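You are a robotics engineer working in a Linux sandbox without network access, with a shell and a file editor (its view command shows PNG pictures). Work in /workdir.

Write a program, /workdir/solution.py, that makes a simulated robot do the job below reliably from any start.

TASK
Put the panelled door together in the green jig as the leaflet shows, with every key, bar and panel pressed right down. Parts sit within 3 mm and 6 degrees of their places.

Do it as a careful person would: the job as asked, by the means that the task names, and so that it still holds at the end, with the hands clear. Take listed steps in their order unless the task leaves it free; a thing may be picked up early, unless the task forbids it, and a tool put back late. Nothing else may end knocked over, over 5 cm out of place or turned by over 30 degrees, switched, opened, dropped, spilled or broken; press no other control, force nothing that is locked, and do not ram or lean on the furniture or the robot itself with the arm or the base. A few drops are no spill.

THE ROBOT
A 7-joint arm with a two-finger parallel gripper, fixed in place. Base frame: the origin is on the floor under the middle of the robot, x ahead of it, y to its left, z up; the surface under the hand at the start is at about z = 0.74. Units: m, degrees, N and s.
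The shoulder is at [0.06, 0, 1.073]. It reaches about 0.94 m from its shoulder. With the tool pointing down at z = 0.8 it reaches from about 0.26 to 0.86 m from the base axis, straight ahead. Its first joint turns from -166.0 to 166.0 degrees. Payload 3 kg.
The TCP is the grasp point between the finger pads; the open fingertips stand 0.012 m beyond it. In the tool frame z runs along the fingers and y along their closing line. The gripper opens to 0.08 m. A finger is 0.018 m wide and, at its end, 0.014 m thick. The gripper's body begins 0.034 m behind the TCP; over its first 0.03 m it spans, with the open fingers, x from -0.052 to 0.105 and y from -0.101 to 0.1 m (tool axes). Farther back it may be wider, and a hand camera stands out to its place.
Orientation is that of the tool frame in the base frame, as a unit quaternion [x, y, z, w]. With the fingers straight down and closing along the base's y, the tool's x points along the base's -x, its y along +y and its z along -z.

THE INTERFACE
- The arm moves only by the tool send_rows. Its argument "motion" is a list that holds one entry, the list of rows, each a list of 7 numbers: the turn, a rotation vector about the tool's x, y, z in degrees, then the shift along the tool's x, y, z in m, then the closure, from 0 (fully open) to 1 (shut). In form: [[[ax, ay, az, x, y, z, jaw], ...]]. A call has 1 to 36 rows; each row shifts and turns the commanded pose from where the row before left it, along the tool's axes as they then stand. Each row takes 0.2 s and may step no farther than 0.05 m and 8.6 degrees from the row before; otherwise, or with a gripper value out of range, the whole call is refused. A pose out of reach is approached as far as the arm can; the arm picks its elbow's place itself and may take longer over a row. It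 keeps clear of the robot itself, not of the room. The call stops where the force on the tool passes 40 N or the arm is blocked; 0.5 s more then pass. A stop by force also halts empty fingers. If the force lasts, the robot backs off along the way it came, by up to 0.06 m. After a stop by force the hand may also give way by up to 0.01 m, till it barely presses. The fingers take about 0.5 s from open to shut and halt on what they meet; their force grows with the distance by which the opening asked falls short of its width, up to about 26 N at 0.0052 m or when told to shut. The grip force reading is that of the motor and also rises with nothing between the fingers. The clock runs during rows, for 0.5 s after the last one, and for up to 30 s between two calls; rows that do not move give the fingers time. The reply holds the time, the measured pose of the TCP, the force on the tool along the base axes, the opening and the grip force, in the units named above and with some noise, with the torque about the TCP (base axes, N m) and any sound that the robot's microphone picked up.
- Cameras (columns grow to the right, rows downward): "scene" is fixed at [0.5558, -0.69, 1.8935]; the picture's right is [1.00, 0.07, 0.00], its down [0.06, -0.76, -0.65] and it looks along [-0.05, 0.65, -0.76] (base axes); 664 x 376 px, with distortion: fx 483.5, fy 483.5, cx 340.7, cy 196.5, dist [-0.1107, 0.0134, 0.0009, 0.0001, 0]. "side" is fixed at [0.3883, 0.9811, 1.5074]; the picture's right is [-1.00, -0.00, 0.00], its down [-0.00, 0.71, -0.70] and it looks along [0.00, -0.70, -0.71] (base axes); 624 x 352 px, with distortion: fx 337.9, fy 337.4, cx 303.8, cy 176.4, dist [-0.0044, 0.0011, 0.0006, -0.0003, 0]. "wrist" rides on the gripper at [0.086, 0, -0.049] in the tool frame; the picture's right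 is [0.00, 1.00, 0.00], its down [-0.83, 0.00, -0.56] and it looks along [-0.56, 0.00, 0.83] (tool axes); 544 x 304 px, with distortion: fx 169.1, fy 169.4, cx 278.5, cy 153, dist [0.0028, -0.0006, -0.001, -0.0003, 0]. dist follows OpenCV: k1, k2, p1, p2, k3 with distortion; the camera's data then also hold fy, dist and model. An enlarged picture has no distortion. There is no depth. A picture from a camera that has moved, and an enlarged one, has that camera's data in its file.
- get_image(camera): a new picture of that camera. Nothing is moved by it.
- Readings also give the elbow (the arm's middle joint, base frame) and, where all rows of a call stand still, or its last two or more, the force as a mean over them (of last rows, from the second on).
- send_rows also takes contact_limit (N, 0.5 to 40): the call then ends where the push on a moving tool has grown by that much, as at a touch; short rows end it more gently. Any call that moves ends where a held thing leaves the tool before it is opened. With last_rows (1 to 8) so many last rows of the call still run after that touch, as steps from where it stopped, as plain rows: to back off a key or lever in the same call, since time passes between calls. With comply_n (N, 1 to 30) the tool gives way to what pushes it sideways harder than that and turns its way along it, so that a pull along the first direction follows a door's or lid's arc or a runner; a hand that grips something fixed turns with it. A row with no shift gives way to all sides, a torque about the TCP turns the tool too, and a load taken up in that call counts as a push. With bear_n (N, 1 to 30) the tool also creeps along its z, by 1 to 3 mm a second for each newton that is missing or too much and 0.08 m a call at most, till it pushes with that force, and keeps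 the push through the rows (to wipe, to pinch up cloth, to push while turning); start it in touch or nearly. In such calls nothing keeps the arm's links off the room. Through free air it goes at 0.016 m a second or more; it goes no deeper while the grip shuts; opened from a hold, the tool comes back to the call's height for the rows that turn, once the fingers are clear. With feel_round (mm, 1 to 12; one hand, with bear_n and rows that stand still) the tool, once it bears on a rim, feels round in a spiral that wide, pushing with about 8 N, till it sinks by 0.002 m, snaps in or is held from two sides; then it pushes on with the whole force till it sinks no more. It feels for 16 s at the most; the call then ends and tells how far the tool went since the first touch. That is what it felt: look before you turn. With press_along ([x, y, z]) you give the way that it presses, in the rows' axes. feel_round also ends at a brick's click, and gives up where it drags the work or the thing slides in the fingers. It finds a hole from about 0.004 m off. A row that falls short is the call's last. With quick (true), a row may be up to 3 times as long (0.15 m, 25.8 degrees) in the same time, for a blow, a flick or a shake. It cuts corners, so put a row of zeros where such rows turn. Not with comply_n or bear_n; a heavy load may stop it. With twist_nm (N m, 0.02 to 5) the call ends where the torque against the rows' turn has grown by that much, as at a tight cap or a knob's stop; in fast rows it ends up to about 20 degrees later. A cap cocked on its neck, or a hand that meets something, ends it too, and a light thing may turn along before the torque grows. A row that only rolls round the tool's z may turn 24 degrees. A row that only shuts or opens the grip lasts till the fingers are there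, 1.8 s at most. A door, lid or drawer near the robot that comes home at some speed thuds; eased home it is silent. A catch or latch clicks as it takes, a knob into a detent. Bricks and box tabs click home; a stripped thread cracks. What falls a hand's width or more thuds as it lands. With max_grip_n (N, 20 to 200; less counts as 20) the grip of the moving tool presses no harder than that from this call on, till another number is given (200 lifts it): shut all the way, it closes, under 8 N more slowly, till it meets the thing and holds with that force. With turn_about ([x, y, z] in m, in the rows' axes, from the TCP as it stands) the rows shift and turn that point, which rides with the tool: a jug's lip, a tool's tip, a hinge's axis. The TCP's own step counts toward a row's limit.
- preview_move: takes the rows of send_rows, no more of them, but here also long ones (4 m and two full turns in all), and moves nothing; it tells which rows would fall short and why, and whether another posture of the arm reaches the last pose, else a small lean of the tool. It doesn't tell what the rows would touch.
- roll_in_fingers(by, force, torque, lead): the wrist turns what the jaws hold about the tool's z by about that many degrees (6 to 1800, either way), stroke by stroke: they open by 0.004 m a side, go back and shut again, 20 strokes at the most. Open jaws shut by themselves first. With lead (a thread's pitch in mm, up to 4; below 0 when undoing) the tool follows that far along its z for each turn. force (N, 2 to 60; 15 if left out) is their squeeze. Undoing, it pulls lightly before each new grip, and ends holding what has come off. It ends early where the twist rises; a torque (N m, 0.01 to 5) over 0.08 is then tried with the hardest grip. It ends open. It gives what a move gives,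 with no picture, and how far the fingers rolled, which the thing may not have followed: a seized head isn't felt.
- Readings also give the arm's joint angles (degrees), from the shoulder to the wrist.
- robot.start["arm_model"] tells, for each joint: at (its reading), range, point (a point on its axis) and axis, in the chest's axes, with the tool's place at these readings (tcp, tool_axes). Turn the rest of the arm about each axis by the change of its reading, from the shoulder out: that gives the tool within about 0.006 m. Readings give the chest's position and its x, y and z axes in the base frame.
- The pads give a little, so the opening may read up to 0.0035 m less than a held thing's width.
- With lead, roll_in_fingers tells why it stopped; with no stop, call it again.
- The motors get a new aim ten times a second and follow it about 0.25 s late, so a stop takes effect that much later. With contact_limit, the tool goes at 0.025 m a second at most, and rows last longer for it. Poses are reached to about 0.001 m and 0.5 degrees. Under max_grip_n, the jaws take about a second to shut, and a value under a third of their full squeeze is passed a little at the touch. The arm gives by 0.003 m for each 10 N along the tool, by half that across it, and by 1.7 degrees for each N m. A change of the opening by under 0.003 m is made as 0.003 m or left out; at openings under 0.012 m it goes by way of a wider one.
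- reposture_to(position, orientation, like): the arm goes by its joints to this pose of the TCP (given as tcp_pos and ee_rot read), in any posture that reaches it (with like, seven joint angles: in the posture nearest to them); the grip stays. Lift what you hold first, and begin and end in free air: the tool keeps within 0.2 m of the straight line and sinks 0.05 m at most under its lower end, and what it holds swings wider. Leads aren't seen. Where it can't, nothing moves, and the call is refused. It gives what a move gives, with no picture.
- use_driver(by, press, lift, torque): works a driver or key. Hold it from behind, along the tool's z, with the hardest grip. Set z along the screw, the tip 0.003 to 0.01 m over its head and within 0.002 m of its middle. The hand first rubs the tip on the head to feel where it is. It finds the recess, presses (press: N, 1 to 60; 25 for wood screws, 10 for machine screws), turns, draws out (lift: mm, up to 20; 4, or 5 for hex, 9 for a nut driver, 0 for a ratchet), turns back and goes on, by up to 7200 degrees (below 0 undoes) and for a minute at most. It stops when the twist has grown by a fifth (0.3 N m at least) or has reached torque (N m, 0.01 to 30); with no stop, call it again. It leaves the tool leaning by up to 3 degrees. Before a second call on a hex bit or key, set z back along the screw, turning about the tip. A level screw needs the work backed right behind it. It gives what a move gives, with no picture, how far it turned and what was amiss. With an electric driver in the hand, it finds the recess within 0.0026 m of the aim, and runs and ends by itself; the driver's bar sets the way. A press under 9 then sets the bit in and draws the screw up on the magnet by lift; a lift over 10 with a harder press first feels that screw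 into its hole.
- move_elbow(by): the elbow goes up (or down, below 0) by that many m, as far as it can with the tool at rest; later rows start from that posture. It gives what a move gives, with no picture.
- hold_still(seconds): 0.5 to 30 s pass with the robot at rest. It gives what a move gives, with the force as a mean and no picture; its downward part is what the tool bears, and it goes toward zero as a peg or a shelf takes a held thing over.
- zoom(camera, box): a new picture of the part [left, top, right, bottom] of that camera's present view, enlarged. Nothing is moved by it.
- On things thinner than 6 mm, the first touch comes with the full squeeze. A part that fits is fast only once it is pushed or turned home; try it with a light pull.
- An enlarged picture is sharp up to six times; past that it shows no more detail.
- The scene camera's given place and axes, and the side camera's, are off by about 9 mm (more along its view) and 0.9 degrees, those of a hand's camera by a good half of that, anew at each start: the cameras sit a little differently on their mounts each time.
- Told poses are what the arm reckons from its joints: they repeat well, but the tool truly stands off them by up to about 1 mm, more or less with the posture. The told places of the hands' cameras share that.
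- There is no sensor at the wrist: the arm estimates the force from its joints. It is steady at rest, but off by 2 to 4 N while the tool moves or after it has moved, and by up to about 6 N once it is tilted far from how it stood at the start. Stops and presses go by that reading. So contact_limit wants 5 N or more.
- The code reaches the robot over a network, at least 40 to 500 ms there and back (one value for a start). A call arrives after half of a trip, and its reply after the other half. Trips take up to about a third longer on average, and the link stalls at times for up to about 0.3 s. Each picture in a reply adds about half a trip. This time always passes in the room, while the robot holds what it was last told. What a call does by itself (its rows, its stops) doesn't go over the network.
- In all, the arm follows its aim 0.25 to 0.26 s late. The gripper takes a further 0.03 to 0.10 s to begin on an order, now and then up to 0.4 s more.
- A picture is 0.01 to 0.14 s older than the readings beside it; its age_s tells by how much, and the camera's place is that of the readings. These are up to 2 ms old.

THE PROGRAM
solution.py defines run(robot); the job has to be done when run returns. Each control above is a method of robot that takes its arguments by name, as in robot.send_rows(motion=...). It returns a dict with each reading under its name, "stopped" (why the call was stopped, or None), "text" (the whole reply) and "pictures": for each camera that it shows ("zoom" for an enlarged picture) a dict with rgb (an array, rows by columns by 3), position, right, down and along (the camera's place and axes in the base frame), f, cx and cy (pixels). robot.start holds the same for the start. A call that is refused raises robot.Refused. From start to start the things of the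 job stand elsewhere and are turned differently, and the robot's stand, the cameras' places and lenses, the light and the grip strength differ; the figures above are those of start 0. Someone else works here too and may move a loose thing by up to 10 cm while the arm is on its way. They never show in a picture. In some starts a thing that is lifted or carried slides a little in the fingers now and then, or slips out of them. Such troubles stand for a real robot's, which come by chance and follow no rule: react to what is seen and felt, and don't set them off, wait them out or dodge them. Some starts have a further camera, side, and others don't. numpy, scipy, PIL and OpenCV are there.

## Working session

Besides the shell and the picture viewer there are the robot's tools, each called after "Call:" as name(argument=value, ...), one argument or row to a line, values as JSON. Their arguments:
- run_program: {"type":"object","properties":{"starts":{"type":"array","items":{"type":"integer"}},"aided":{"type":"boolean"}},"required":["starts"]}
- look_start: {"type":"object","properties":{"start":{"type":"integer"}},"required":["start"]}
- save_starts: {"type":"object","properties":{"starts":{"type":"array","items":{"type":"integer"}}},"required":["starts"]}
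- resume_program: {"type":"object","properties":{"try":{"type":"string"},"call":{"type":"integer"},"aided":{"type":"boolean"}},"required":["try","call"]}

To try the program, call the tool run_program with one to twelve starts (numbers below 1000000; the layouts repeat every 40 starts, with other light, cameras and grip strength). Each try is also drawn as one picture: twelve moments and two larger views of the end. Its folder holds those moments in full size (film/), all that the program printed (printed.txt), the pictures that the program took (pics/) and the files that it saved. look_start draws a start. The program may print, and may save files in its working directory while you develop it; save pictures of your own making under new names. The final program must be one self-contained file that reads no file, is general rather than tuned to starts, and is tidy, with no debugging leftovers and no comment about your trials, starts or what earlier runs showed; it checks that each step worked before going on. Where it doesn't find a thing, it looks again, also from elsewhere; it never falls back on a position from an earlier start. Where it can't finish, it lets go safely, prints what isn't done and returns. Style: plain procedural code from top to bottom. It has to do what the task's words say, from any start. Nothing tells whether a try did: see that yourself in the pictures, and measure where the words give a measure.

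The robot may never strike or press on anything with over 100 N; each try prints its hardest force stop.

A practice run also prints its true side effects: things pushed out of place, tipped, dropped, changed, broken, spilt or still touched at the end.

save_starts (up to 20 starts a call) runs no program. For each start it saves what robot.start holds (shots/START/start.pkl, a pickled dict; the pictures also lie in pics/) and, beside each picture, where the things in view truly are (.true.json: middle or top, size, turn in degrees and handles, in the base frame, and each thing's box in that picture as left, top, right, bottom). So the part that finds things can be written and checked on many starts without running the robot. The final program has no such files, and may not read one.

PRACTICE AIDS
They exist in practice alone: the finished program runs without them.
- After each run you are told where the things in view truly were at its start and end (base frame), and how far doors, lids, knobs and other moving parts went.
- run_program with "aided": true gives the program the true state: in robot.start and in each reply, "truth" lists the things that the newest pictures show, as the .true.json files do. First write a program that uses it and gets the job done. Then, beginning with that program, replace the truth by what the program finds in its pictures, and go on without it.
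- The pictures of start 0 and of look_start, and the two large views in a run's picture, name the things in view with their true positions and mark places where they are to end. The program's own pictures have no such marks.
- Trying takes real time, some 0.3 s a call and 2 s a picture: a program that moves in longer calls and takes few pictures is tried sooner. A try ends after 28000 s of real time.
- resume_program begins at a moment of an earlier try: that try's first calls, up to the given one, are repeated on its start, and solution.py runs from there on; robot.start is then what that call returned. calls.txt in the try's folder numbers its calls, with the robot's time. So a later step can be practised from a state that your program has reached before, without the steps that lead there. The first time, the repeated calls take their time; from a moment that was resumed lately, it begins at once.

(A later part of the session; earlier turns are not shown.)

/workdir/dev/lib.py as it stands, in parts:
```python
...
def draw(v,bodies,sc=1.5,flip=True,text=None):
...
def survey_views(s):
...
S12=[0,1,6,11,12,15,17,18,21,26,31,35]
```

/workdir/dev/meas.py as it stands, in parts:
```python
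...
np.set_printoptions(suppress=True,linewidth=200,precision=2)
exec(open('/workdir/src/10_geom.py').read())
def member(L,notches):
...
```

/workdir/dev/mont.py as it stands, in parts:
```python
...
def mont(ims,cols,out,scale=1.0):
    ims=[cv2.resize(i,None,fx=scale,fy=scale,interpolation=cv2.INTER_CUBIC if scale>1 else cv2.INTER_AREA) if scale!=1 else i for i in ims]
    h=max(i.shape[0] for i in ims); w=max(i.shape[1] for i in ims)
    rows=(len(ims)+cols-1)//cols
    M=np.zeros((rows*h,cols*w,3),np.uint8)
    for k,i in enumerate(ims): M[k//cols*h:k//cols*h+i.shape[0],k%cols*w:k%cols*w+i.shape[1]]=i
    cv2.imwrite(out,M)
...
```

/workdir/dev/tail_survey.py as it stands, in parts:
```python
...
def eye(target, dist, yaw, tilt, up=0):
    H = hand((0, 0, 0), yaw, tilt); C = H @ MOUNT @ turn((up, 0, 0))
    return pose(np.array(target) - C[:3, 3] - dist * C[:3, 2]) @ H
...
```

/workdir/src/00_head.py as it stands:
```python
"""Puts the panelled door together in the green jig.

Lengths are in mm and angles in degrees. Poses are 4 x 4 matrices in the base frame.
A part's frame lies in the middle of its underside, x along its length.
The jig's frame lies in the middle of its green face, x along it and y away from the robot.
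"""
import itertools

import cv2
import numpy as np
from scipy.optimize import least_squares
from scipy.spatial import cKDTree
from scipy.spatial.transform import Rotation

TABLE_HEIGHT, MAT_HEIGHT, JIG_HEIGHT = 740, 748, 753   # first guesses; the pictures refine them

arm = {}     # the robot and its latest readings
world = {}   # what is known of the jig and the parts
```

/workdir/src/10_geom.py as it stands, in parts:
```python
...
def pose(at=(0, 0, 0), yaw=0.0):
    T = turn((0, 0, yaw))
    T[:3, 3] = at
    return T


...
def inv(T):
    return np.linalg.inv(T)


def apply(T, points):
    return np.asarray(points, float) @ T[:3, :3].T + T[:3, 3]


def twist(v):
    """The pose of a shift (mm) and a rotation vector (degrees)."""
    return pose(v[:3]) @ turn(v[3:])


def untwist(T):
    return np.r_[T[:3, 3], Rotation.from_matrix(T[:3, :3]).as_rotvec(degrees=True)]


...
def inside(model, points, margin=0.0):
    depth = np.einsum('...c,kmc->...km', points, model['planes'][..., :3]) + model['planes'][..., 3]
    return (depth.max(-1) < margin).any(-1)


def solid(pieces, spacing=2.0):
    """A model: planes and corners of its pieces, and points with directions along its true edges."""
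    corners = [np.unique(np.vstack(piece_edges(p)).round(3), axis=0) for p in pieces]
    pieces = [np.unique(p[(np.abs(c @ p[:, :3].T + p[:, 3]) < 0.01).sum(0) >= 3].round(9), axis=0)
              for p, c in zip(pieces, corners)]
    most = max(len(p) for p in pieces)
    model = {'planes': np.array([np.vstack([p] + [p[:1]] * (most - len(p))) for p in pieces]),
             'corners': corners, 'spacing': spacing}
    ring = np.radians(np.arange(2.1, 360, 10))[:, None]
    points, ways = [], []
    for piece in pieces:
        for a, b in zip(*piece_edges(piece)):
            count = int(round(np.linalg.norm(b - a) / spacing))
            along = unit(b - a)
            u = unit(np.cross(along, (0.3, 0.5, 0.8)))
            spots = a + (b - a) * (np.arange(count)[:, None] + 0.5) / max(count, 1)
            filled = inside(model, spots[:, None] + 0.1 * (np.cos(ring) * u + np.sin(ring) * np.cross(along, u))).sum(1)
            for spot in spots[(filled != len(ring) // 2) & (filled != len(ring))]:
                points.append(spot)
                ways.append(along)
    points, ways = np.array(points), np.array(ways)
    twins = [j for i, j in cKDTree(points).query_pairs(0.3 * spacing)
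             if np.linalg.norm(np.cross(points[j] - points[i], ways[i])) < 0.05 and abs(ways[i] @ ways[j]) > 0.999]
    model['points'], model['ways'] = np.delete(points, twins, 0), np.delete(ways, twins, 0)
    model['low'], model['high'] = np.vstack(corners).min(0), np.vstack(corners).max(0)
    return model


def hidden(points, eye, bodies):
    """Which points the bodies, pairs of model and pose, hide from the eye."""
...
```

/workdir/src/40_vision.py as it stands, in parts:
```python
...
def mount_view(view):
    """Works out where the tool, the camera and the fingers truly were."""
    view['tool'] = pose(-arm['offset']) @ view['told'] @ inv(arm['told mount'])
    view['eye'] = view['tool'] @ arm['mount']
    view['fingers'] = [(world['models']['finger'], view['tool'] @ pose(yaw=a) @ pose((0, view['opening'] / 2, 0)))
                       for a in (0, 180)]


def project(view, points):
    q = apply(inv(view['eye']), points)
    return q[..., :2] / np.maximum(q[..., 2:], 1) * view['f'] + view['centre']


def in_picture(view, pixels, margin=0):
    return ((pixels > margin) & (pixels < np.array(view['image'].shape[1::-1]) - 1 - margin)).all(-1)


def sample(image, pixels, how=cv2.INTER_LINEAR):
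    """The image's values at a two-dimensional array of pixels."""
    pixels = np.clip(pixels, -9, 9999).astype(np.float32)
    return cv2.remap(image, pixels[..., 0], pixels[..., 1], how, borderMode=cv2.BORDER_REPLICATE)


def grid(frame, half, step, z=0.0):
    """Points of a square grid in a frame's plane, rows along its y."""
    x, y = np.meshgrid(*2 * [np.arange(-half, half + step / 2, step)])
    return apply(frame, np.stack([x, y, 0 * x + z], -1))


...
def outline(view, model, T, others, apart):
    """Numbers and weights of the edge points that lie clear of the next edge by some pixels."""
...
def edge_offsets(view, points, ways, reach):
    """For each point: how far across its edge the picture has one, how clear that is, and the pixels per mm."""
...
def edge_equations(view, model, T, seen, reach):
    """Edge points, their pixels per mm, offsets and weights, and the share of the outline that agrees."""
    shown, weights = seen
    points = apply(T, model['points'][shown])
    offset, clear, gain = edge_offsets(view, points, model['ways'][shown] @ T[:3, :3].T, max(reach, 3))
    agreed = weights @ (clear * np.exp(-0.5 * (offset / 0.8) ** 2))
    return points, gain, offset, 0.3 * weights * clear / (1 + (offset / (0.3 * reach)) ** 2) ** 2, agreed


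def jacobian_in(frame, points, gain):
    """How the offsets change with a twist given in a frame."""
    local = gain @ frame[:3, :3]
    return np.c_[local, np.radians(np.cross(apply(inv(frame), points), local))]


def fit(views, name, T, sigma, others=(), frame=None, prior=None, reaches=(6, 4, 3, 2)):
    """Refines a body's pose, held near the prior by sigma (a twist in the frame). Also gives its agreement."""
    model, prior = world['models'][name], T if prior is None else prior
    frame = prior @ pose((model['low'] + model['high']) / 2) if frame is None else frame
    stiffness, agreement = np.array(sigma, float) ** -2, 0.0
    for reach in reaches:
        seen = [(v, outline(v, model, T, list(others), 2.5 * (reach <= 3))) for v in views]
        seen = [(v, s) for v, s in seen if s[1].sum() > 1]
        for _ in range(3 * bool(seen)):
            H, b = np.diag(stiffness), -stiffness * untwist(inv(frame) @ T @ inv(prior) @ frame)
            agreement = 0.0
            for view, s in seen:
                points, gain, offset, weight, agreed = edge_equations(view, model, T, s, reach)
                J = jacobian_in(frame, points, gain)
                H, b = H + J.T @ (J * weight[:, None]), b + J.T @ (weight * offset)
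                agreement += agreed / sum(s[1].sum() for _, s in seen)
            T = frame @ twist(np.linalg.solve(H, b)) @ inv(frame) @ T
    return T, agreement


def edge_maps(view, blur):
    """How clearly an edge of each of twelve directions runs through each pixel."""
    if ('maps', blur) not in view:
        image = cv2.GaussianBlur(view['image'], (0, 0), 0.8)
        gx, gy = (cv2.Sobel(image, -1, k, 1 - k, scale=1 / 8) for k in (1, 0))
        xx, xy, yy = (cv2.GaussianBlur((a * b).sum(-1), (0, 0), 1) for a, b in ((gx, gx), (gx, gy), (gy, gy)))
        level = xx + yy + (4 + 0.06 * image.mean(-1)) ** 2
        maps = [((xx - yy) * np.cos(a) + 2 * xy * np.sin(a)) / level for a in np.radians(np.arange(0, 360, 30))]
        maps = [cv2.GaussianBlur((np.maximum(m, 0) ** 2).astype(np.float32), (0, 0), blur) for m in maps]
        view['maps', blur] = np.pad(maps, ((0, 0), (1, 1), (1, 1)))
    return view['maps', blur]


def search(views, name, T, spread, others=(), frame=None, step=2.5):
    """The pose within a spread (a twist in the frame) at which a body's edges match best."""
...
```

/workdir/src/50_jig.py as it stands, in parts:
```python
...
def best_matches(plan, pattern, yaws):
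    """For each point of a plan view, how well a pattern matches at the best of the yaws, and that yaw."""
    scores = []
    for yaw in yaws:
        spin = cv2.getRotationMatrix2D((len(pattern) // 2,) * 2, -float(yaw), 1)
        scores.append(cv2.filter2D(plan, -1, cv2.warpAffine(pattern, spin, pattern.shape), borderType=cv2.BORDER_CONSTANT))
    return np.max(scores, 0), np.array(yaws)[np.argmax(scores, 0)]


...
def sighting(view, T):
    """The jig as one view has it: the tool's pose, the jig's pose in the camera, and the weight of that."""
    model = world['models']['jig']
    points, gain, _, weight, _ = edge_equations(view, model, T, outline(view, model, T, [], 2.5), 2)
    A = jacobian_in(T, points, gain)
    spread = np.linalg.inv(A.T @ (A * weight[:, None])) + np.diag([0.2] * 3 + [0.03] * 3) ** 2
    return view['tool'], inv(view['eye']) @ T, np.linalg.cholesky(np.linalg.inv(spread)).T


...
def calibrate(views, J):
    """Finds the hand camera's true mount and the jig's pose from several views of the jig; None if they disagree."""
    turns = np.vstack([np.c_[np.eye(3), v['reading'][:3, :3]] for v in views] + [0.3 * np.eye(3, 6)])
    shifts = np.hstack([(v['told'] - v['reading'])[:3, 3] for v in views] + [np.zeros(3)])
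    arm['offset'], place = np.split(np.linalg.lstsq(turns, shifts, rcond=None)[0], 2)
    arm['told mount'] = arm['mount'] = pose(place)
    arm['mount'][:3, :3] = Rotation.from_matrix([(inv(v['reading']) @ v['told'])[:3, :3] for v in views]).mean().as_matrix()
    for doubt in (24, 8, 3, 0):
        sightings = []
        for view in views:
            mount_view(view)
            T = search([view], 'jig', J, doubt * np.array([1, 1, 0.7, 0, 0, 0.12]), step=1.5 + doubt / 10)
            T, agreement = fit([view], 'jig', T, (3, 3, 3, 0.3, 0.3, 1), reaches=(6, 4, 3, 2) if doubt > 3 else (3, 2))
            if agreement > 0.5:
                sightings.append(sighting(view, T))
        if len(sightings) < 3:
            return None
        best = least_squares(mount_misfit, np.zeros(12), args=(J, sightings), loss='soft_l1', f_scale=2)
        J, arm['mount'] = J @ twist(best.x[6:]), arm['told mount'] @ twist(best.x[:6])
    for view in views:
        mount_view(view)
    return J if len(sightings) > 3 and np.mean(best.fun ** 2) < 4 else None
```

View /tmp/a.png

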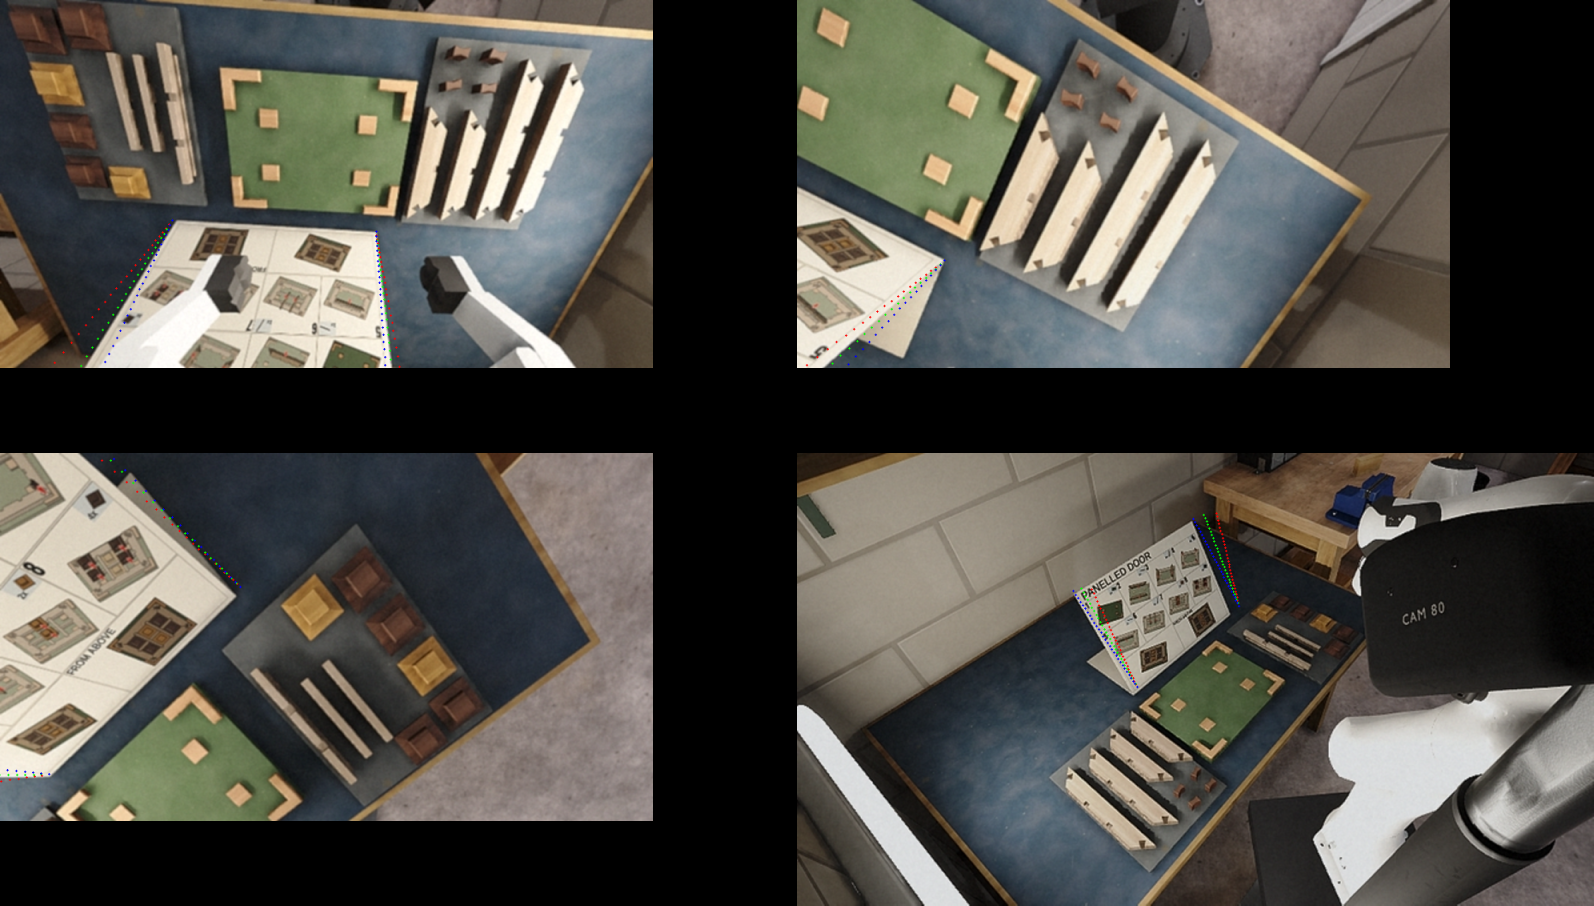

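```bash
cd /workdir; export OMP_NUM_THREADS=1; cat >> dev/lib.py <<'E'
def truth(s):
    out={}
    for c in ('scene','side','wrist'):
        for t in json.load(open(f'/workdir/shots/{s}/pics/000_{c}.true.json'))['things']: out[(t['name'],tuple(t['centre']))]=t
    return list(out.values())
E
cat > /tmp/l.py <<'E'
exec(open('/workdir/dev/lib.py').read())
cal=pickle.load(open('dev/cal.pkl','rb')); ims=[]
print(set(t['name'] for t in truth(0)))
def col(v,P):
    c=np.median(sample(v['image'],project(v,np.array(P,float))[None])[0],0); l=np.log(c+8); return '%3d %5.2f %5.2f|'%(c[0],l[0]-l[2],l[0]-l[1])
for s in S12:
    V=survey_views(s); J,a=cal[s]; arm.update(a)
    for v in V[1:]: mount_view(v)
    T=truth(s); row=''
    def pts(name,dz=0): return [np.r_[np.array(t['centre'][:2])*1000+(dx,dy),t['foot_top_z'][1]*1000] for t in T if name in t['name'] for dx in(-2,0,2) for dy in(-2,0,2)]
    row+='L '+col(V[7],apply(J,grid(pose((-270,-130,-5)),20,5).reshape(-1,3)))+col(V[7],apply(J,grid(pose((-560,0,-13)),20,5).reshape(-1,3)))+col(V[7],pts('stile'))+col(V[7],pts('key'))
    row+=' R '+col(V[8],apply(J,grid(pose((310,60,-5)),10,5).reshape(-1,3)))+col(V[8],pts('cross'))+col(V[8],pts('oak'))+col(V[8],pts('walnut p'))+col(V[8],apply(J,grid(pose((110,0,0)),10,5).reshape(-1,3)))
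    print('%2d'%s,row)
    for v in V[7:]:
        l=np.log(cv2.blur(v['image'],(2,2))+8); w=l[...,0]-l[...,2]
        if s in (6,21,26): ims.append(cv2.applyColorMap(np.clip((w+0.4)*200,0,255).astype(np.uint8),cv2.COLORMAP_TURBO))
mont(ims,3,'/tmp/a.png')
E
python /tmp/l.py
```

```text
{'short mitred rail', 'long middle bar', 'butterfly key', 'oak panel', 'long mitred stile', 'short cross bar', 'walnut panel'}
 0 L 146  0.13  0.05|128 -0.11 -0.07|254  0.06  0.00|172  0.50  0.26| R 126  0.16  0.07|225  0.31  0.15|219  0.85  0.28|131  0.72  0.40|158  0.27 -0.06|
 1 L 135  0.17  0.09|101 -0.08 -0.03|229  0.22  0.09|146  0.59  0.34| R  97  0.17  0.11|165  0.40  0.18|175  0.92  0.31|101  0.74  0.45|105  0.35 -0.05|
 6 L 147  0.18  0.08|118 -0.10 -0.07|252  0.14  0.05|174  0.58  0.28| R 100  0.24  0.10|172  0.43  0.18|191  0.99  0.31|118  0.79  0.43|119  0.40 -0.06|
11 L 164  0.10  0.04|126 -0.16 -0.10|254  0.03 -0.00|188  0.49  0.28| R 103  0.11  0.03|174  0.33  0.15|193  0.84  0.27|121  0.64  0.37|129  0.27 -0.08|
12 L 127  0.23  0.08|111 -0.18 -0.11|243  0.13  0.04|153  0.47  0.24| R  69  0.04 -0.02|157  0.30  0.14|158  0.90  0.28| 91  0.61  0.38|106  0.23 -0.14|
15 L 175  0.15  0.07|148 -0.08 -0.04|254  0.01  0.00|208  0.48  0.27| R 125  0.16  0.08|218  0.33  0.17|219  0.84  0.29|137  0.70  0.41|158  0.28 -0.04|
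17 L 122  0.03  0.01|116 -0.22 -0.11|251  0.08  0.02|161  0.40  0.24| R  91 -0.08 -0.03|191  0.21  0.11|198  0.62  0.22|122  0.43  0.30|135  0.12 -0.10|
18 L 162  0.32  0.17|146 -0.06 -0.03|254  0.03  0.00|189  0.58  0.31| R 129  0.29  0.17|212  0.37  0.20|203  0.90  0.33|115  0.77  0.49|147  0.32 -0.02|
21 L 109  0.05  0.02|101 -0.21 -0.11|228  0.12  0.05|138  0.45  0.25| R  93  0.07  0.03|163  0.23  0.13|160  0.72  0.25|102  0.52  0.36|117  0.15 -0.09|
26 L  93  0.20  0.06|121 -0.17 -0.11|254  0.06 -0.00|162  0.53  0.25| R  91  0.16  0.04|186  0.30  0.11|167  1.00  0.28| 96  0.75  0.45|130  0.29 -0.10|
31 L 140  0.15  0.08|127 -0.12 -0.07|255  0.12  0.02|171  0.51  0.28| R 110  0.08  0.04|246  0.29  0.16|220  0.82  0.29|136  0.61  0.38|164  0.24 -0.06|
35 L 162  0.14  0.05|133 -0.09 -0.06|254  0.07  0.00|175  0.55  0.27| R 115  0.18  0.06|208  0.34  0.15|202  0.92  0.28|118  0.76  0.41|142  0.32 -0.06|
```

View /tmp/a.png

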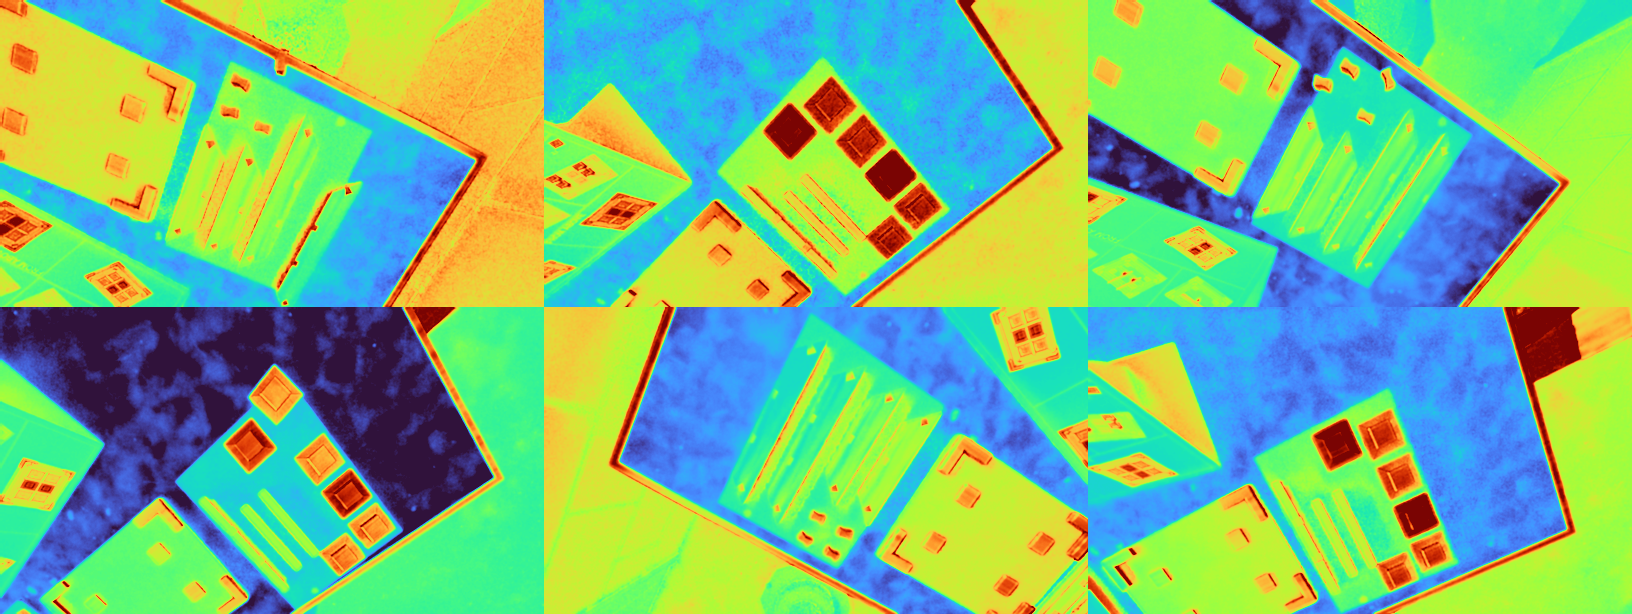

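```bash
cd /workdir; cat > src/60_find.py <<'E'


# ---------------------------------------------------------------- finding the loose parts

def bodies_of(parts):
    return [(world['models'][name], T) for name, T in parts]


def fixed_parts():
    return [('jig', world['jig'])] + [(p['name'], world['jig'] @ p['seat']) for p in world['placed']]


def centre_of(name, T):
    model = world['models'][name]
    return apply(T, (model['low'] + model['high']) / 2)


def tint(view, name):
    """A picture in which the part's wood is brighter than table and mats."""
    return np.log(cv2.GaussianBlur(view['image'], (0, 0), 0.8) + 8) @ np.float32(KIT[name]['tint'])


def table_area(view, ground):
    """Which points of a plan view lie within the blue table top, and not on the leaflet behind the jig."""
    pixels = project(view, ground)
    r, g, b = np.log(sample(cv2.blur(view['image'], (5, 5)), pixels) + 8).transpose(2, 0, 1)
    seen = in_picture(view, pixels, 2)
    cool = cv2.erode(np.uint8(seen & (r - b < min(np.percentile((r - b)[seen], 10) + 0.15, 0.15))), np.ones((3, 3)))
    area = np.zeros(seen.shape, np.uint8)
    if cool.any():
        cv2.fillConvexPoly(area, cv2.convexHull(cv2.findNonZero(cool)), 1)
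    x, y, _ = apply(inv(world['jig']), ground).transpose(2, 0, 1)
    return seen & (cv2.dilate(area, np.ones((5, 5))) > 0) & ((y < 175) | (np.abs(x) > 310))


def candidates(view, name, middle, known):
    """Level poses at which a view's colours suggest a part, best first, with their contrast."""
    model, step = world['models'][name], 2.0
    height = KIT[name]['sighted at']
    ground = grid(pose((*middle[:2], MAT_HEIGHT + height)), 320, step)
    local = grid(np.eye(4), step * (model['high'][0] // step + 12), step, height - 0.1)
    body = inside(model, local)
    ring = cv2.dilate(np.uint8(body), np.ones((9, 9))) - cv2.dilate(np.uint8(body), np.ones((3, 3)))
    yaws = range(0, KIT[name]['symmetry'], int(np.clip(300 / model['high'][0], 2, 15)))
    score, yaws = best_matches(sample(tint(view, name), project(view, ground)),
                               np.float32(body / body.sum() - ring / ring.sum()), yaws)
    peaks = (score == cv2.dilate(score, np.ones((7, 7)))) & (score > 0.2) & table_area(view, ground)
    spots, score, yaws = ground[peaks], score[peaks], yaws[peaks]
    free = ~hidden(spots, view['eye'][:3, 3], bodies_of(known) + view['fingers'])
    return [(pose(spots[k] - (0, 0, height), yaws[k]), score[k]) for k in np.argsort(-score) if free[k]]


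def overlaps(name, T, parts):
    points = apply(T, world['models'][name]['points'][::3])
    centre = centre_of(name, T)
    return any(inside(m, apply(inv(S), np.vstack([points, centre])), -1).mean() > 0.05
               or np.linalg.norm(centre_of(n, S) - centre) < 12 for (n, S), (m, _) in zip(parts, bodies_of(parts)))


def parts_in(view, names, middle):
    """The loose parts of these kinds that a wide view shows."""
    found = []
    for name in names:
        missing = KIT[name]['count'] - sum(p['name'] == name for p in world['placed'])
        known, rated = fixed_parts() + found, []
        for T, contrast in candidates(view, name, middle, known)[:missing + 3] if missing else []:
            agreement = 1.0
            if name != 'key':
                fits = [fit([view], name, search([view], name, T @ pose(yaw=a), (6, 6, 0, 0, 0, 3)), (3, 3, 3, 3, 2, 3),
                            bodies_of(known), reaches=(3, 2)) for a in ((0, 180) if KIT[name]['symmetry'] == 360 else (0,))]
                T, agreement = max(fits, key=lambda f: f[1])
            rated.append((agreement * contrast, agreement, contrast, T))
        rated.sort(key=lambda r: -r[0])
        world['dbg'] = world.get('dbg', []) + [(name, rated)]
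        for _, agreement, contrast, T in rated:
            if missing and agreement > 0.3 and not overlaps(name, T, fixed_parts() + found):
                found.append((name, T))
                missing -= 1
    return found
E
python - <<'E'
p='/workdir/src/00_head.py'; s=open(p).read()
s=s.replace("arm = {} ","""MAPLE, OAK, WALNUT = (1, 0, 0), (0.3, 1, -1), (3, -3, 0)   # weights on log red, green and blue
KIT = {'stile': {'count': 2, 'symmetry': 360, 'tint': MAPLE, 'sighted at': 18},
       'rail': {'count': 2, 'symmetry': 360, 'tint': MAPLE, 'sighted at': 18},
       'key': {'count': 4, 'symmetry': 180, 'tint': WALNUT, 'sighted at': 14},
       'middle bar': {'count': 1, 'symmetry': 180, 'tint': MAPLE, 'sighted at': 17},
       'cross bar': {'count': 2, 'symmetry': 180, 'tint': MAPLE, 'sighted at': 12},
       'oak panel': {'count': 2, 'symmetry': 90, 'tint': OAK, 'sighted at': 4},
       'walnut panel': {'count': 4, 'symmetry': 90, 'tint': WALNUT, 'sighted at': 4}}

arm = {} """)
open(p,'w').write(s)
E
cat >> dev/lib.py <<'E'
NAME={'short mitred rail':'rail','long middle bar':'middle bar','butterfly key':'key','oak panel':'oak panel','long mitred stile':'stile','short cross bar':'cross bar','walnut panel':'walnut panel'}
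E
cat > dev/t_det.py <<'E'
exec(open('/workdir/dev/lib.py').read())
cal=pickle.load(open('dev/cal.pkl','rb')); ims=[]
for s in S12:
    V=survey_views(s); J,a=cal[s]; arm.update(a); world.update(jig=J,placed=[],dbg=[])
    for v in V[1:]: mount_view(v)
    TR=truth(s); t=time.time(); row=''
    for v,names,x in ((V[7],['stile','rail','key'],-330),(V[8],['middle bar','cross bar','oak panel','walnut panel'],340)):
        F=parts_in(v,names,apply(J,(x,-10,0))); ims.append(draw(v,F,1,text=str(s)))
    for name,rated in world['dbg']:
        row+=' '+name[:3]+':'
        for sc,ag,co,T in rated:
            d=min(np.linalg.norm(centre_of(name,T)[:2]-np.array(q['centre'][:2])*1000) for q in TR if NAME[q['name']]==name)
            row+=('[%d/%d]' if d<12 else '%d/%d ')%(ag*100,co*100) if name!='key' else ('[%d]' if d<12 else '%d ')%(co*100)
    print(s,'%.1f'%(time.time()-t),row)
mont(ims[:12],3,'/tmp/a.png'); mont(ims[12:],3,'/tmp/b.png')
E
export OMP_NUM_THREADS=1; python dev/t_det.py
```

```text
0 3.4  sti:13/192 12/192 11/194 9/191 8/206  rai:49/103 13/192 12/202 11/192 5/190  key:[73][71]66 [55]44 36 36  mid:19/229 12/228 12/232 10/229  cro:17/228 15/237 15/237 14/237 13/227  oak:[92/62][87/56]78/33 65/26 6/31  wal:[78/107][80/97][85/90][72/91]
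1 3.5  sti:15/202 11/214 24/85 8/198 17/83  rai:8/205 8/204 6/208 6/205 5/202  key:[83]73 [70][57]43 38 37  mid:[92/76]37/72 31/71 9/183  cro:[94/109]20/222 13/221 10/165 9/159  oak:[92/71][86/62]82/28 74/29 9/33  wal:[84/98][75/105][74/105][80/96]43/39 56/20 24/38 
6 3.4  sti:21/204 18/192 17/202 17/192 13/198  rai:57/102 51/107 23/193 20/192 14/211  key:[65][63]59 54 52 [51]51  mid:[90/84]21/229 15/234 33/74  cro:[94/107][93/102]88/79 19/234 47/85  oak:[91/70][91/61]73/24 68/26 67/23  wal:[88/101][87/95][84/94][80/97]43/35 36/21 
11 3.4  sti:25/213 17/214 16/213 17/195 13/209  rai:52/109 27/208 22/207 19/196 8/194  key:[96]67 62 [56]47 46 46  mid:18/232 17/227 16/234 14/231  cro:[95/111][93/106]18/232 18/232 18/237  oak:[89/67][92/59]87/43 74/25 5/32  wal:[87/122][87/95][83/96][87/85]48/34 31/38 40/22 
12 3.5  sti:13/202 12/217 14/186 11/218 20/104  rai:53/111 19/194 15/218 21/113 8/185  key:[70][70]66 [60]49 47 43  mid:37/89 13/223 12/222 7/228  cro:[93/118][82/111]16/226 13/228 12/228  oak:[88/75][90/69]62/24 62/23 46/22  wal:[75/95][72/99][73/98][62/83]24/20 
15 3.5  sti:16/203 11/214 11/214 9/210 8/209  rai:48/108 13/200 10/217 10/196 14/101  key:[78][68]65 [55]54 48 48  mid:21/228 14/227 13/233 11/231  cro:[93/110][93/106]15/238 15/238 15/227  oak:[93/64][88/54]77/30 83/27 86/25  wal:[86/96][92/90][88/92][86/89]36/39 42/33 45/20 
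17 3.5  sti:41/87 20/89 5/217 3/201 3/193  rai:17/124 5/208 4/207 3/210 3/208  key:83 [80][70][63]46 40 36  mid:11/234 5/185 5/188 4/188  cro:[94/111][91/108]88/71 53/82 5/171  oak:[93/66][88/56]85/29 17/28 3/31  wal:[87/99][88/96][90/92][82/93]38/40 26/49 36/35 
18 3.4  sti:18/196 15/195 13/202 12/204 12/204  rai:52/110 40/105 16/194 12/198 18/103  key:[81][79]73 [71]38 34 33  mid:59/90 [58/78]11/240 30/73  cro:[92/117]23/230 20/230 20/230 18/230  oak:[94/70][92/62]61/39 81/29 56/25  wal:[92/96][81/97][80/97][61/124]40/33 20/20 
21 3.4  sti:22/186 18/186 15/184 13/181 12/186  rai:45/106 24/176 18/183 17/183 15/176  key:90 [83][77][64]54 54 49  mid:[91/79]15/220 14/208 28/79  cro:[94/126][94/119]54/88 19/224 14/224  oak:[95/70][95/59]83/41 85/28 87/27  wal:[83/123][92/98][88/100][87/98]42/35 29/40 50/23 
26 3.6  sti:17/196 15/196 13/198 12/202 10/190  rai:36/108 17/213 12/186 12/181 9/175  key:[68][68]65 [59]49 47 45  mid:[46/94]16/216 13/222 10/232  cro:[93/130][94/122]19/223 41/91 12/234  oak:[94/74][95/65]68/26 1/34 1/34  wal:[81/96][84/93][79/95][79/93]60/37 40/33 37/36 
31 3.4  sti:13/195 13/192 11/197 10/193 10/196  rai:17/193 14/190 14/186 13/186 10/177  key:[85][77]64 61 43 42 42  mid:[91/94]14/237 10/241 4/229  cro:[95/112][87/110]97/94 46/92 14/241  oak:[93/65][89/66]81/30 80/28 3/34  wal:[91/97][86/98][82/94][74/97]32/40 35/22 
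35 3.4  sti:16/201 16/200 33/94 14/210 14/96  rai:15/197 14/197 13/204 12/197 10/204  key:[88][70]63 [60]39 38 35  mid:17/225 13/226 13/225 11/221  cro:[91/94][85/90]55/81 17/230 12/219  oak:[88/65][85/59]64/24 41/23 10/33  wal:[79/95][78/92][73/92][70/93]33/33 33/20 
```

```bash
cd /workdir; sed -i 's/, borderType=cv2.BORDER_CONSTANT))/, borderType=cv2.BORDER_REPLICATE))/' src/50_jig.py; export OMP_NUM_THREADS=1; python dev/t_det.py
```

```text
0 3.5  sti:[90/70][87/67]61/68 57/65 51/59  rai:[86/81][88/64]71/69 62/67 54/58  key:[73][71]66 [55]44 36 36  mid:[86/66]38/61 28/66 22/64  cro:[90/99][83/95]95/66 96/60 28/53  oak:[92/62][87/56]78/33 65/26 50/25  wal:[78/107][80/97][85/90][72/91]
1 3.4  sti:[92/80][90/76]76/73 69/68 48/68  rai:[94/82]77/75 76/71 68/71 65/72  key:[83]73 [70][57]43 38 37  mid:[92/76]43/68 37/72 31/71  cro:[94/109][94/104]91/75 78/74 62/67  oak:[92/71][86/62]82/28 74/29 54/28  wal:[84/98][75/105][74/105][80/96]43/39 56/20 24/38 
6 3.4  sti:[95/68][87/73]72/64 68/67 31/57  rai:[91/78]91/65 83/58 80/60 [73/65] key:[65][63]59 54 52 [51]51  mid:[90/84]33/74 33/70 30/72  cro:[94/107][93/102]88/79 88/76 25/56  oak:[91/70][91/61]73/24 68/26 67/23  wal:[88/101][87/95][84/94][80/97]43/35 36/21 
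11 3.5  sti:[88/61][86/60]73/62 62/62 [56/58] rai:[90/73][92/58]71/53 59/57 40/53  key:[96]67 62 [56]47 46 46  mid:[60/74]34/72 33/73 27/69  cro:[95/111][93/106]86/74 61/71 24/56  oak:[89/67][92/59]87/43 83/25 74/25  wal:[87/122][87/95][83/96][87/85]48/34 31/38 47/22 
12 3.5  sti:[93/76][82/80]62/82 58/82 39/70  rai:[87/100]66/78 59/75 46/77 40/75  key:[70][70]66 [60]49 47 43  mid:[61/75]32/72 23/75 21/74  cro:[93/118][82/111]68/71 60/75 48/75  oak:[88/75][90/69]62/24 62/23 46/22  wal:[75/95][72/99][73/98][62/83]
15 3.5  sti:[86/56]67/59 67/54 50/61 47/53  rai:[84/55]50/45 29/49 28/49 28/46  key:[78][68]65 [55]54 48 48  mid:[54/78]31/73 29/70 29/68  cro:[93/110][93/106]69/75 59/78 28/56  oak:[93/64][88/54]77/30 83/27 86/25  wal:[86/96][92/90][88/92][86/89]36/39 42/33 46/20 
17 3.4  sti:[96/77][85/72]73/69 71/69 68/71  rai:[91/85][95/70]80/70 50/62 22/57  key:83 [80][70][63]46 40 36  mid:[88/68]26/73 23/71 19/70  cro:[94/111][91/108]66/64 51/71 25/57  oak:[93/66][88/56]85/29 88/27 56/27  wal:[87/99][88/96][90/92][82/93]38/40 26/49 36/35 
18 3.5  sti:[89/63]62/79 59/75 57/63 47/65  rai:83/64 70/64 31/64 29/63 27/65  key:[81][79][71]38 34 33 33  mid:[58/78]35/73 31/73 30/73  cro:[92/117][94/111]87/76 51/73 35/77  oak:[94/70][92/62]61/39 81/29 56/25  wal:[92/96][81/97][80/97][61/124]40/33 
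21 3.4  sti:[92/87][90/84]68/75 61/76 57/75  rai:[91/92][96/79]84/85 74/82 29/57  key:90 [83][77][64]54 54 49  mid:[91/79]33/75 28/79 27/79  cro:[94/126][94/119]64/76 60/80 31/60  oak:[95/70][95/59]83/41 85/28 87/27  wal:[83/123][92/98][88/100][87/98]42/35 29/40 50/23 
26 3.5  sti:[95/78][90/80]74/78 64/82 57/79  rai:[88/93][93/77]76/81 70/77 31/62  key:[68][68]65 [59]49 47 45  mid:[46/94]29/86 28/83 29/79  cro:[93/130][94/122]79/89 58/91 25/67  oak:[94/74][95/65]68/26 70/23 49/24  wal:[81/96][84/93][79/95][79/93]60/37 40/33 37/36 
31 3.4  sti:[90/78][90/78]70/82 72/77 69/77  rai:[90/94][92/78]92/75 91/75 56/75  key:[85][77]64 61 43 42 42  mid:[91/94]62/68 36/69 24/72  cro:[95/112][87/110]97/94 46/92 25/56  oak:[93/65][89/66]81/30 80/28 45/27  wal:[91/97][86/98][82/94][74/97]32/40 35/22 
35 3.6  sti:[89/60][91/56]57/70 43/70 33/63  rai:[87/83][88/54]35/56 25/61 24/57  key:[88][70]63 [60]39 38 35  mid:[89/71]39/64 34/61 21/59  cro:[91/94][85/90]86/68 91/62 30/54  oak:[88/65][85/59]68/23 64/24 41/23  wal:[79/95][78/92][73/92][70/93]33/33 34/20 
```

View /tmp/a.png

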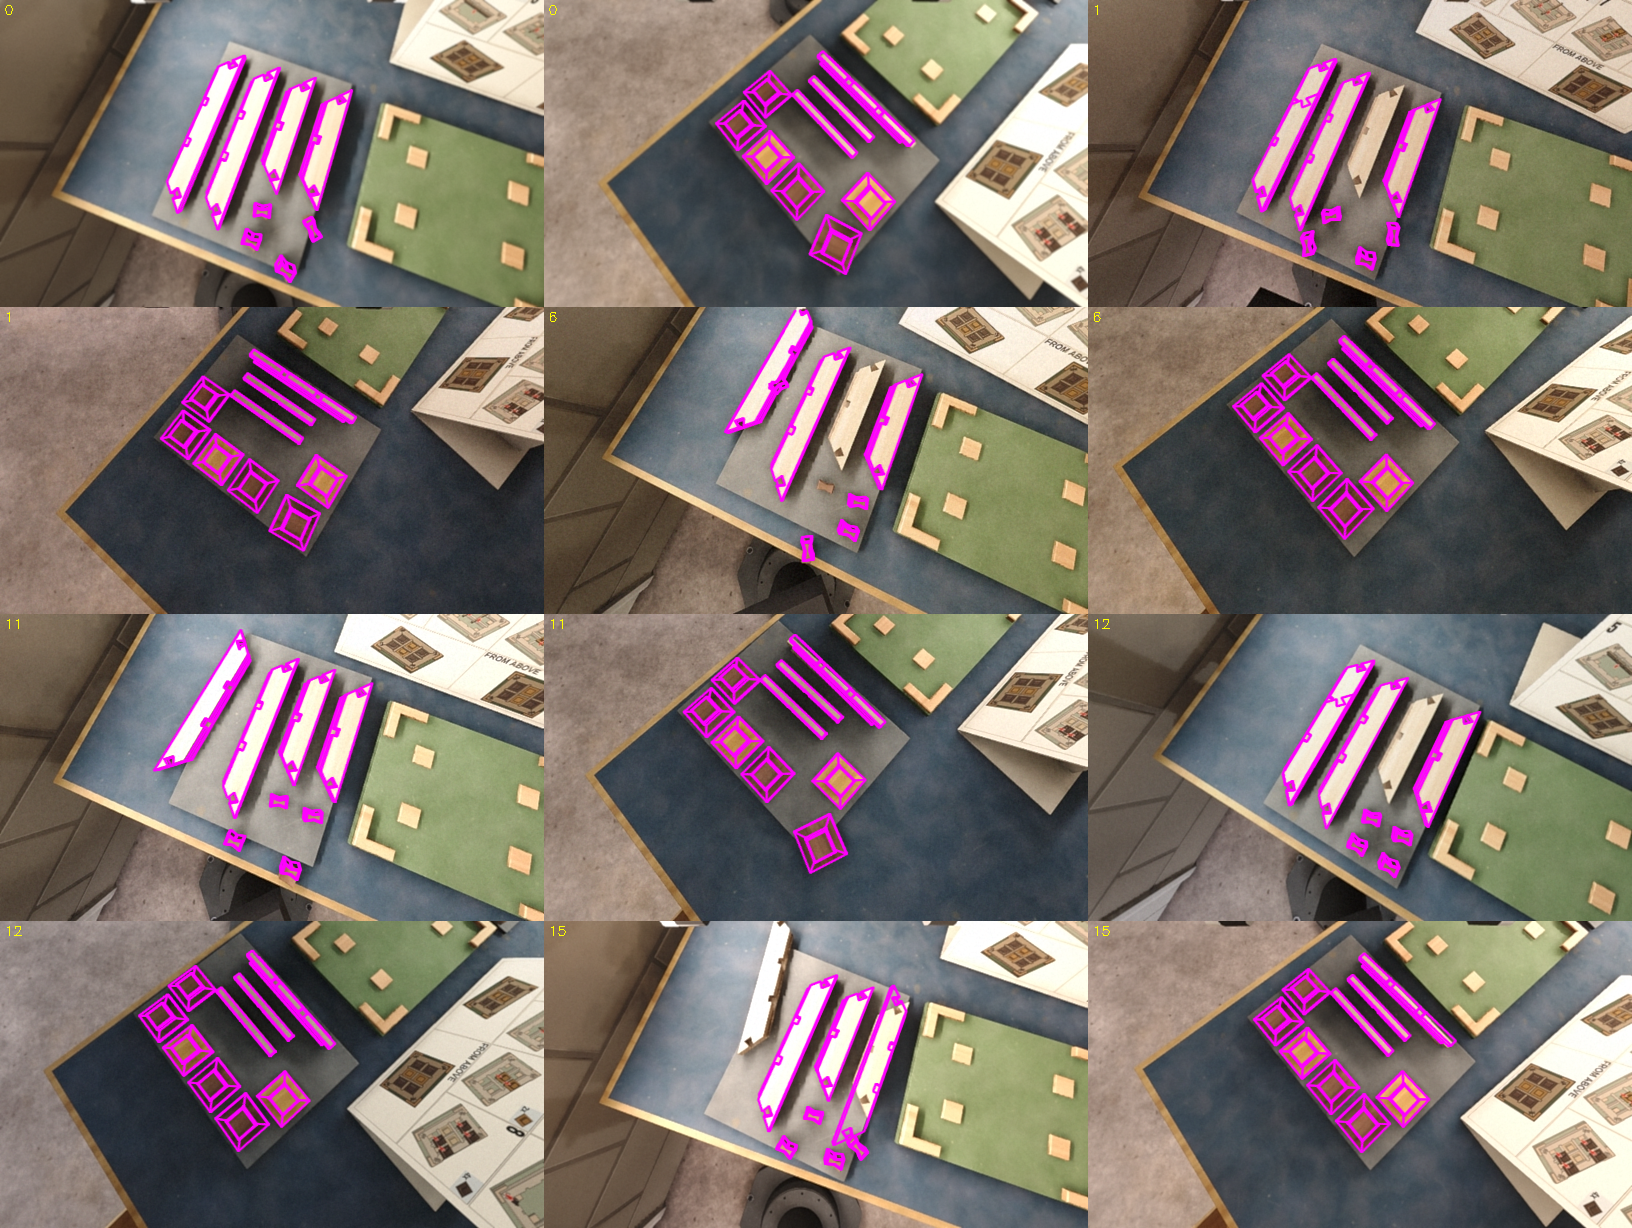

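```bash
cd /workdir; python - <<'E'
p='/workdir/src/10_geom.py'; s=open(p).read()
s=s.replace("""    return model


def hidden""","""    lattice = np.stack(np.meshgrid(*[np.arange(a + 2, b, 5) for a, b in zip(model['low'], model['high'])]), -1).reshape(-1, 3)
    model['core'] = lattice[inside(model, lattice)]
    return model


def hidden""")
open(p,'w').write(s)
p='/workdir/src/40_vision.py'; s=open(p).read()
s=s.replace('''    """Edge points, their pixels per mm, offsets and weights, and the share of the outline that agrees."""''','''    """Edge points, with their pixels per mm, their offsets from the picture's edges and their weights."""''')
s=s.replace("""    agreed = weights @ (clear * np.exp(-0.5 * (offset / 0.8) ** 2))
    return points, gain, offset, 0.3 * weights * clear / (1 + (offset / (0.3 * reach)) ** 2) ** 2, agreed
""","""    return points, gain, offset, 0.3 * weights * clear / (1 + (offset / (0.3 * reach)) ** 2) ** 2


def agreement(views, name, T, others=()):
    \"\"\"The share of a body's edges that the views bear out, lengthwise and crosswise edges counting alike.\"\"\"
    model, agreed, total = world['models'][name], np.zeros(2), np.ones(2)
    for view in views:
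        shown, weights = outline(view, model, T, list(others), 2.0)
        if len(shown):
            ways = model['ways'][shown]
            offset, clear, _ = edge_offsets(view, apply(T, model['points'][shown]), ways @ T[:3, :3].T, 3)
            lengthwise = np.uint8(np.abs(ways[:, 0]) > 0.9)
            agreed += np.bincount(lengthwise, weights * clear * np.exp(-0.5 * (offset / 0.8) ** 2), 2)
            total += np.bincount(lengthwise, weights, 2)
    return np.sqrt(np.prod(agreed / total))
""")
a=s.index('    stiffness, agreement ='); b=s.index('def edge_maps')
s=s[:a]+'''    stiffness = np.array(sigma, float) ** -2
    for reach in reaches:
        seen = [(v, outline(v, model, T, list(others), 2.5 * (reach <= 3))) for v in views]
        for _ in range(3):
            H, b = np.diag(stiffness), -stiffness * untwist(inv(frame) @ T @ inv(prior) @ frame)
            for view, s in seen:
                if len(s[0]):
                    points, gain, offset, weight = edge_equations(view, model, T, s, reach)
                    J = jacobian_in(frame, points, gain)
                    H, b = H + J.T @ (J * weight[:, None]), b + J.T @ (weight * offset)
            T = frame @ twist(np.linalg.solve(H, b)) @ inv(frame) @ T
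    return T, agreement(views, name, T, others)


'''+s[b:]
open(p,'w').write(s)
p='/workdir/src/50_jig.py'; s=open(p).read()
s=s.replace("points, gain, _, weight, _ =","points, gain, _, weight =").replace("T, agreement = fit","T, agreed = fit").replace("if agreement >","if agreed >")
open(p,'w').write(s)
p='/workdir/src/60_find.py'; s=open(p).read()
a=s.index('def overlaps')
s=s[:a]+'''def overlaps(name, T, parts):
    core = apply(T, world['models'][name]['core'])
    return any(inside(m, apply(inv(S), core)).mean() > 0.15 for m, S in bodies_of(parts)
               if np.linalg.norm(S[:3, 3] - T[:3, 3]) < m['high'][0] + world['models'][name]['high'][0] + 50)


def parts_in(view, names, middle):
    """The loose parts of these kinds that a wide view shows."""
    found = []
    for name in names:
        missing = KIT[name]['count'] - sum(p['name'] == name for p in world['placed'])
        known, tried, rated = fixed_parts() + found, [], []
        for T, contrast in candidates(view, name, middle, known) if missing else []:
            if len(tried) > missing + 3 or overlaps(name, T, known + tried):
                continue
            agreed = 1.0
            if name != 'key':
                turns = (0, 180) if KIT[name]['symmetry'] == 360 else (0,)
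                starts = [search([view], name, T @ pose(yaw=a), (14, 7, 0, 0, 0, 3), step=1.3) for a in turns]
                T, agreed = max((fit([view], name, S, (3, 3, 3, 3, 2, 3), bodies_of(known), reaches=(3, 2)) for S in starts),
                                key=lambda f: f[1])
            tried.append((name, T))
            rated.append((agreed, contrast, T))
        rated.sort(key=lambda r: -r[0] * r[1])
        world['dbg'] = world.get('dbg', []) + [(name, rated)]
        for agreed, contrast, T in rated:
            if missing and agreed > 0.45 and contrast > 0.4 and not overlaps(name, T, fixed_parts() + found):
                found.append((name, T))
                missing -= 1
    return found
'''
open(p,'w').write(s)
E
sed -i 's/for sc,ag,co,T in rated/for ag,co,T in rated/' dev/t_det.py; export OMP_NUM_THREADS=1; python dev/t_det.py
```

```text
0 4.1  sti:[84/67][72/70]48/68 30/53 25/32 14/32  rai:[76/81][71/64]23/48 26/35 19/37 19/27  key:[73][71]66 [55]36 36 33 32  mid:[64/66]19/66 17/61 31/28 14/27  cro:[66/95][34/99]55/29 44/24 34/24 18/25  oak:[90/62][84/56]77/33 60/26 55/25 54/23  wal:[77/107][79/97][72/91]68/90 
1 4.1  sti:[87/76][77/80]55/68 28/54 29/31 16/31  rai:[88/82][82/67]33/45 32/33 23/40 23/29  key:[83]73 [70][57]30 30 29 28  mid:[74/76]35/68 52/31 22/72 34/24  cro:[75/104][38/109]46/27 44/25 29/33 10/26  oak:[90/71][82/62]73/29 70/28 76/25 68/24  wal:[81/98][73/105][70/105][75/96]54/20 
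6 4.1  sti:[92/68][72/73]60/67 36/48 32/51 20/28  rai:[78/78][86/65]42/48 40/32 30/33 22/28  key:[65][63]59 54 [51]51 47 45  mid:[47/84]34/74 40/32 17/70 30/31  cro:[82/107][82/102]59/32 51/27 33/24 20/27  oak:[87/70][89/61]78/23 67/26 68/24 49/22  wal:[85/101][85/95][83/94][78/97]48/21 
11 4.3  sti:[85/61][67/60]52/62 37/51 38/47 29/32  rai:[85/73][84/58]36/57 39/32 27/33 21/26  key:[96]67 62 [56]46 24 23 23  mid:[70/74]26/73 35/32 15/68 27/37  cro:[82/111][81/106]54/30 54/27 49/26 17/32  oak:[87/67][90/59]84/43 82/25 74/25 85/20  wal:[84/122][86/95][82/96][85/85]22/22 
12 4.2  sti:[88/76][78/80]48/82 26/58 16/42 12/41  rai:[77/100][84/73]33/46 34/31 29/37 27/35  key:[70][70]66 [60]29 24 22 22  mid:[69/75]30/65 25/71 33/28 12/75  cro:[80/118][77/111]23/75 17/29 14/31 13/30  oak:[85/75][88/69]59/24 59/23 56/22 8/20  wal:[74/95][72/98][67/99][74/83]
15 4.1  sti:[83/56][64/49]49/61 32/45 41/30 32/35  rai:[81/70][76/55]35/42 35/30 26/34 24/31  key:[78][68]65 [55]48 46 39 31  mid:[61/78]18/73 18/68 35/31 20/26  cro:[74/106][62/110]58/29 43/25 20/26 14/24  oak:[91/64][86/54]86/25 71/30 84/25 78/27  wal:[89/90][81/96][84/92][85/89]57/20 
17 4.1  sti:[91/77][80/72]58/71 44/49 25/56 36/33  rai:[85/85][89/70]34/50 37/28 28/37 29/35  key:83 [80][70][63] mid:[27/68]40/30 17/67 15/73 34/27  cro:[75/111][72/108]52/71 50/26 31/33 22/27  oak:[90/66][86/56]81/29 89/26 79/27 74/27  wal:[89/92][84/96][80/99][80/93]46/20 32/20 18/21 
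18 4.2  sti:[89/63][80/63]60/79 38/47 33/51 25/39  rai:[84/89][89/62]37/52 53/33 37/28 28/37  key:[81][79]73 [71]34 33 33 32  mid:[39/78]27/73 30/63 18/70 17/33  cro:[69/117][66/111]41/52 26/73 57/30 18/77  oak:[92/70][88/62]75/29 90/23 52/39 76/25  wal:[90/96][77/97][75/97][52/124]17/20 
21 4.0  sti:[87/84][79/87]54/76 29/63 21/34 12/42  rai:[84/92][93/79]29/48 31/38 23/46 24/39  key:90 [83][77][64]27 25 25 25  mid:[66/79]27/73 23/79 34/36 26/24  cro:[80/126][83/119]48/29 44/31 41/27 17/26  oak:[92/70][92/59]82/41 86/27 83/28 90/26  wal:[82/123][91/98][86/100][86/98]50/23 
26 4.2  sti:[91/78][73/80]57/82 38/63 33/35 25/38  rai:[82/93][86/77]32/43 31/40 30/34 19/41  key:[68][68]65 [59]30 28 28 26  mid:[38/94]27/86 27/79 32/29 28/32  cro:[54/130][45/122]30/91 53/30 25/31 23/29  oak:[90/74][92/65]66/26 70/23 62/24 66/21  wal:[79/96][82/93][78/95][77/93]
31 4.3  sti:[92/78][73/78]60/82 32/64 28/33 17/39  rai:[84/94][87/78]28/38 29/35 24/26  key:[85][77]64 61 29 28 27 26  mid:[67/94]26/68 21/72 24/42 25/29  cro:[77/110][57/112]44/31 40/26 29/31 31/26  oak:[89/65][86/66]88/30 89/25 82/27 80/28  wal:[89/97][88/97][82/98][81/94]13/22 
35 4.3  sti:[82/60][83/56]45/70 34/44 30/32 16/26  rai:[82/83][85/54]31/33 23/30 25/27 22/28  key:[88][70]63 [60]39 35 34 34  mid:[66/71]23/64 42/30 16/59 28/27  cro:[71/90][68/94]52/29 29/25 15/28 17/23  oak:[86/65][82/59]57/24 59/23 54/23 55/23  wal:[78/95][68/93]58/92 57/92 
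```

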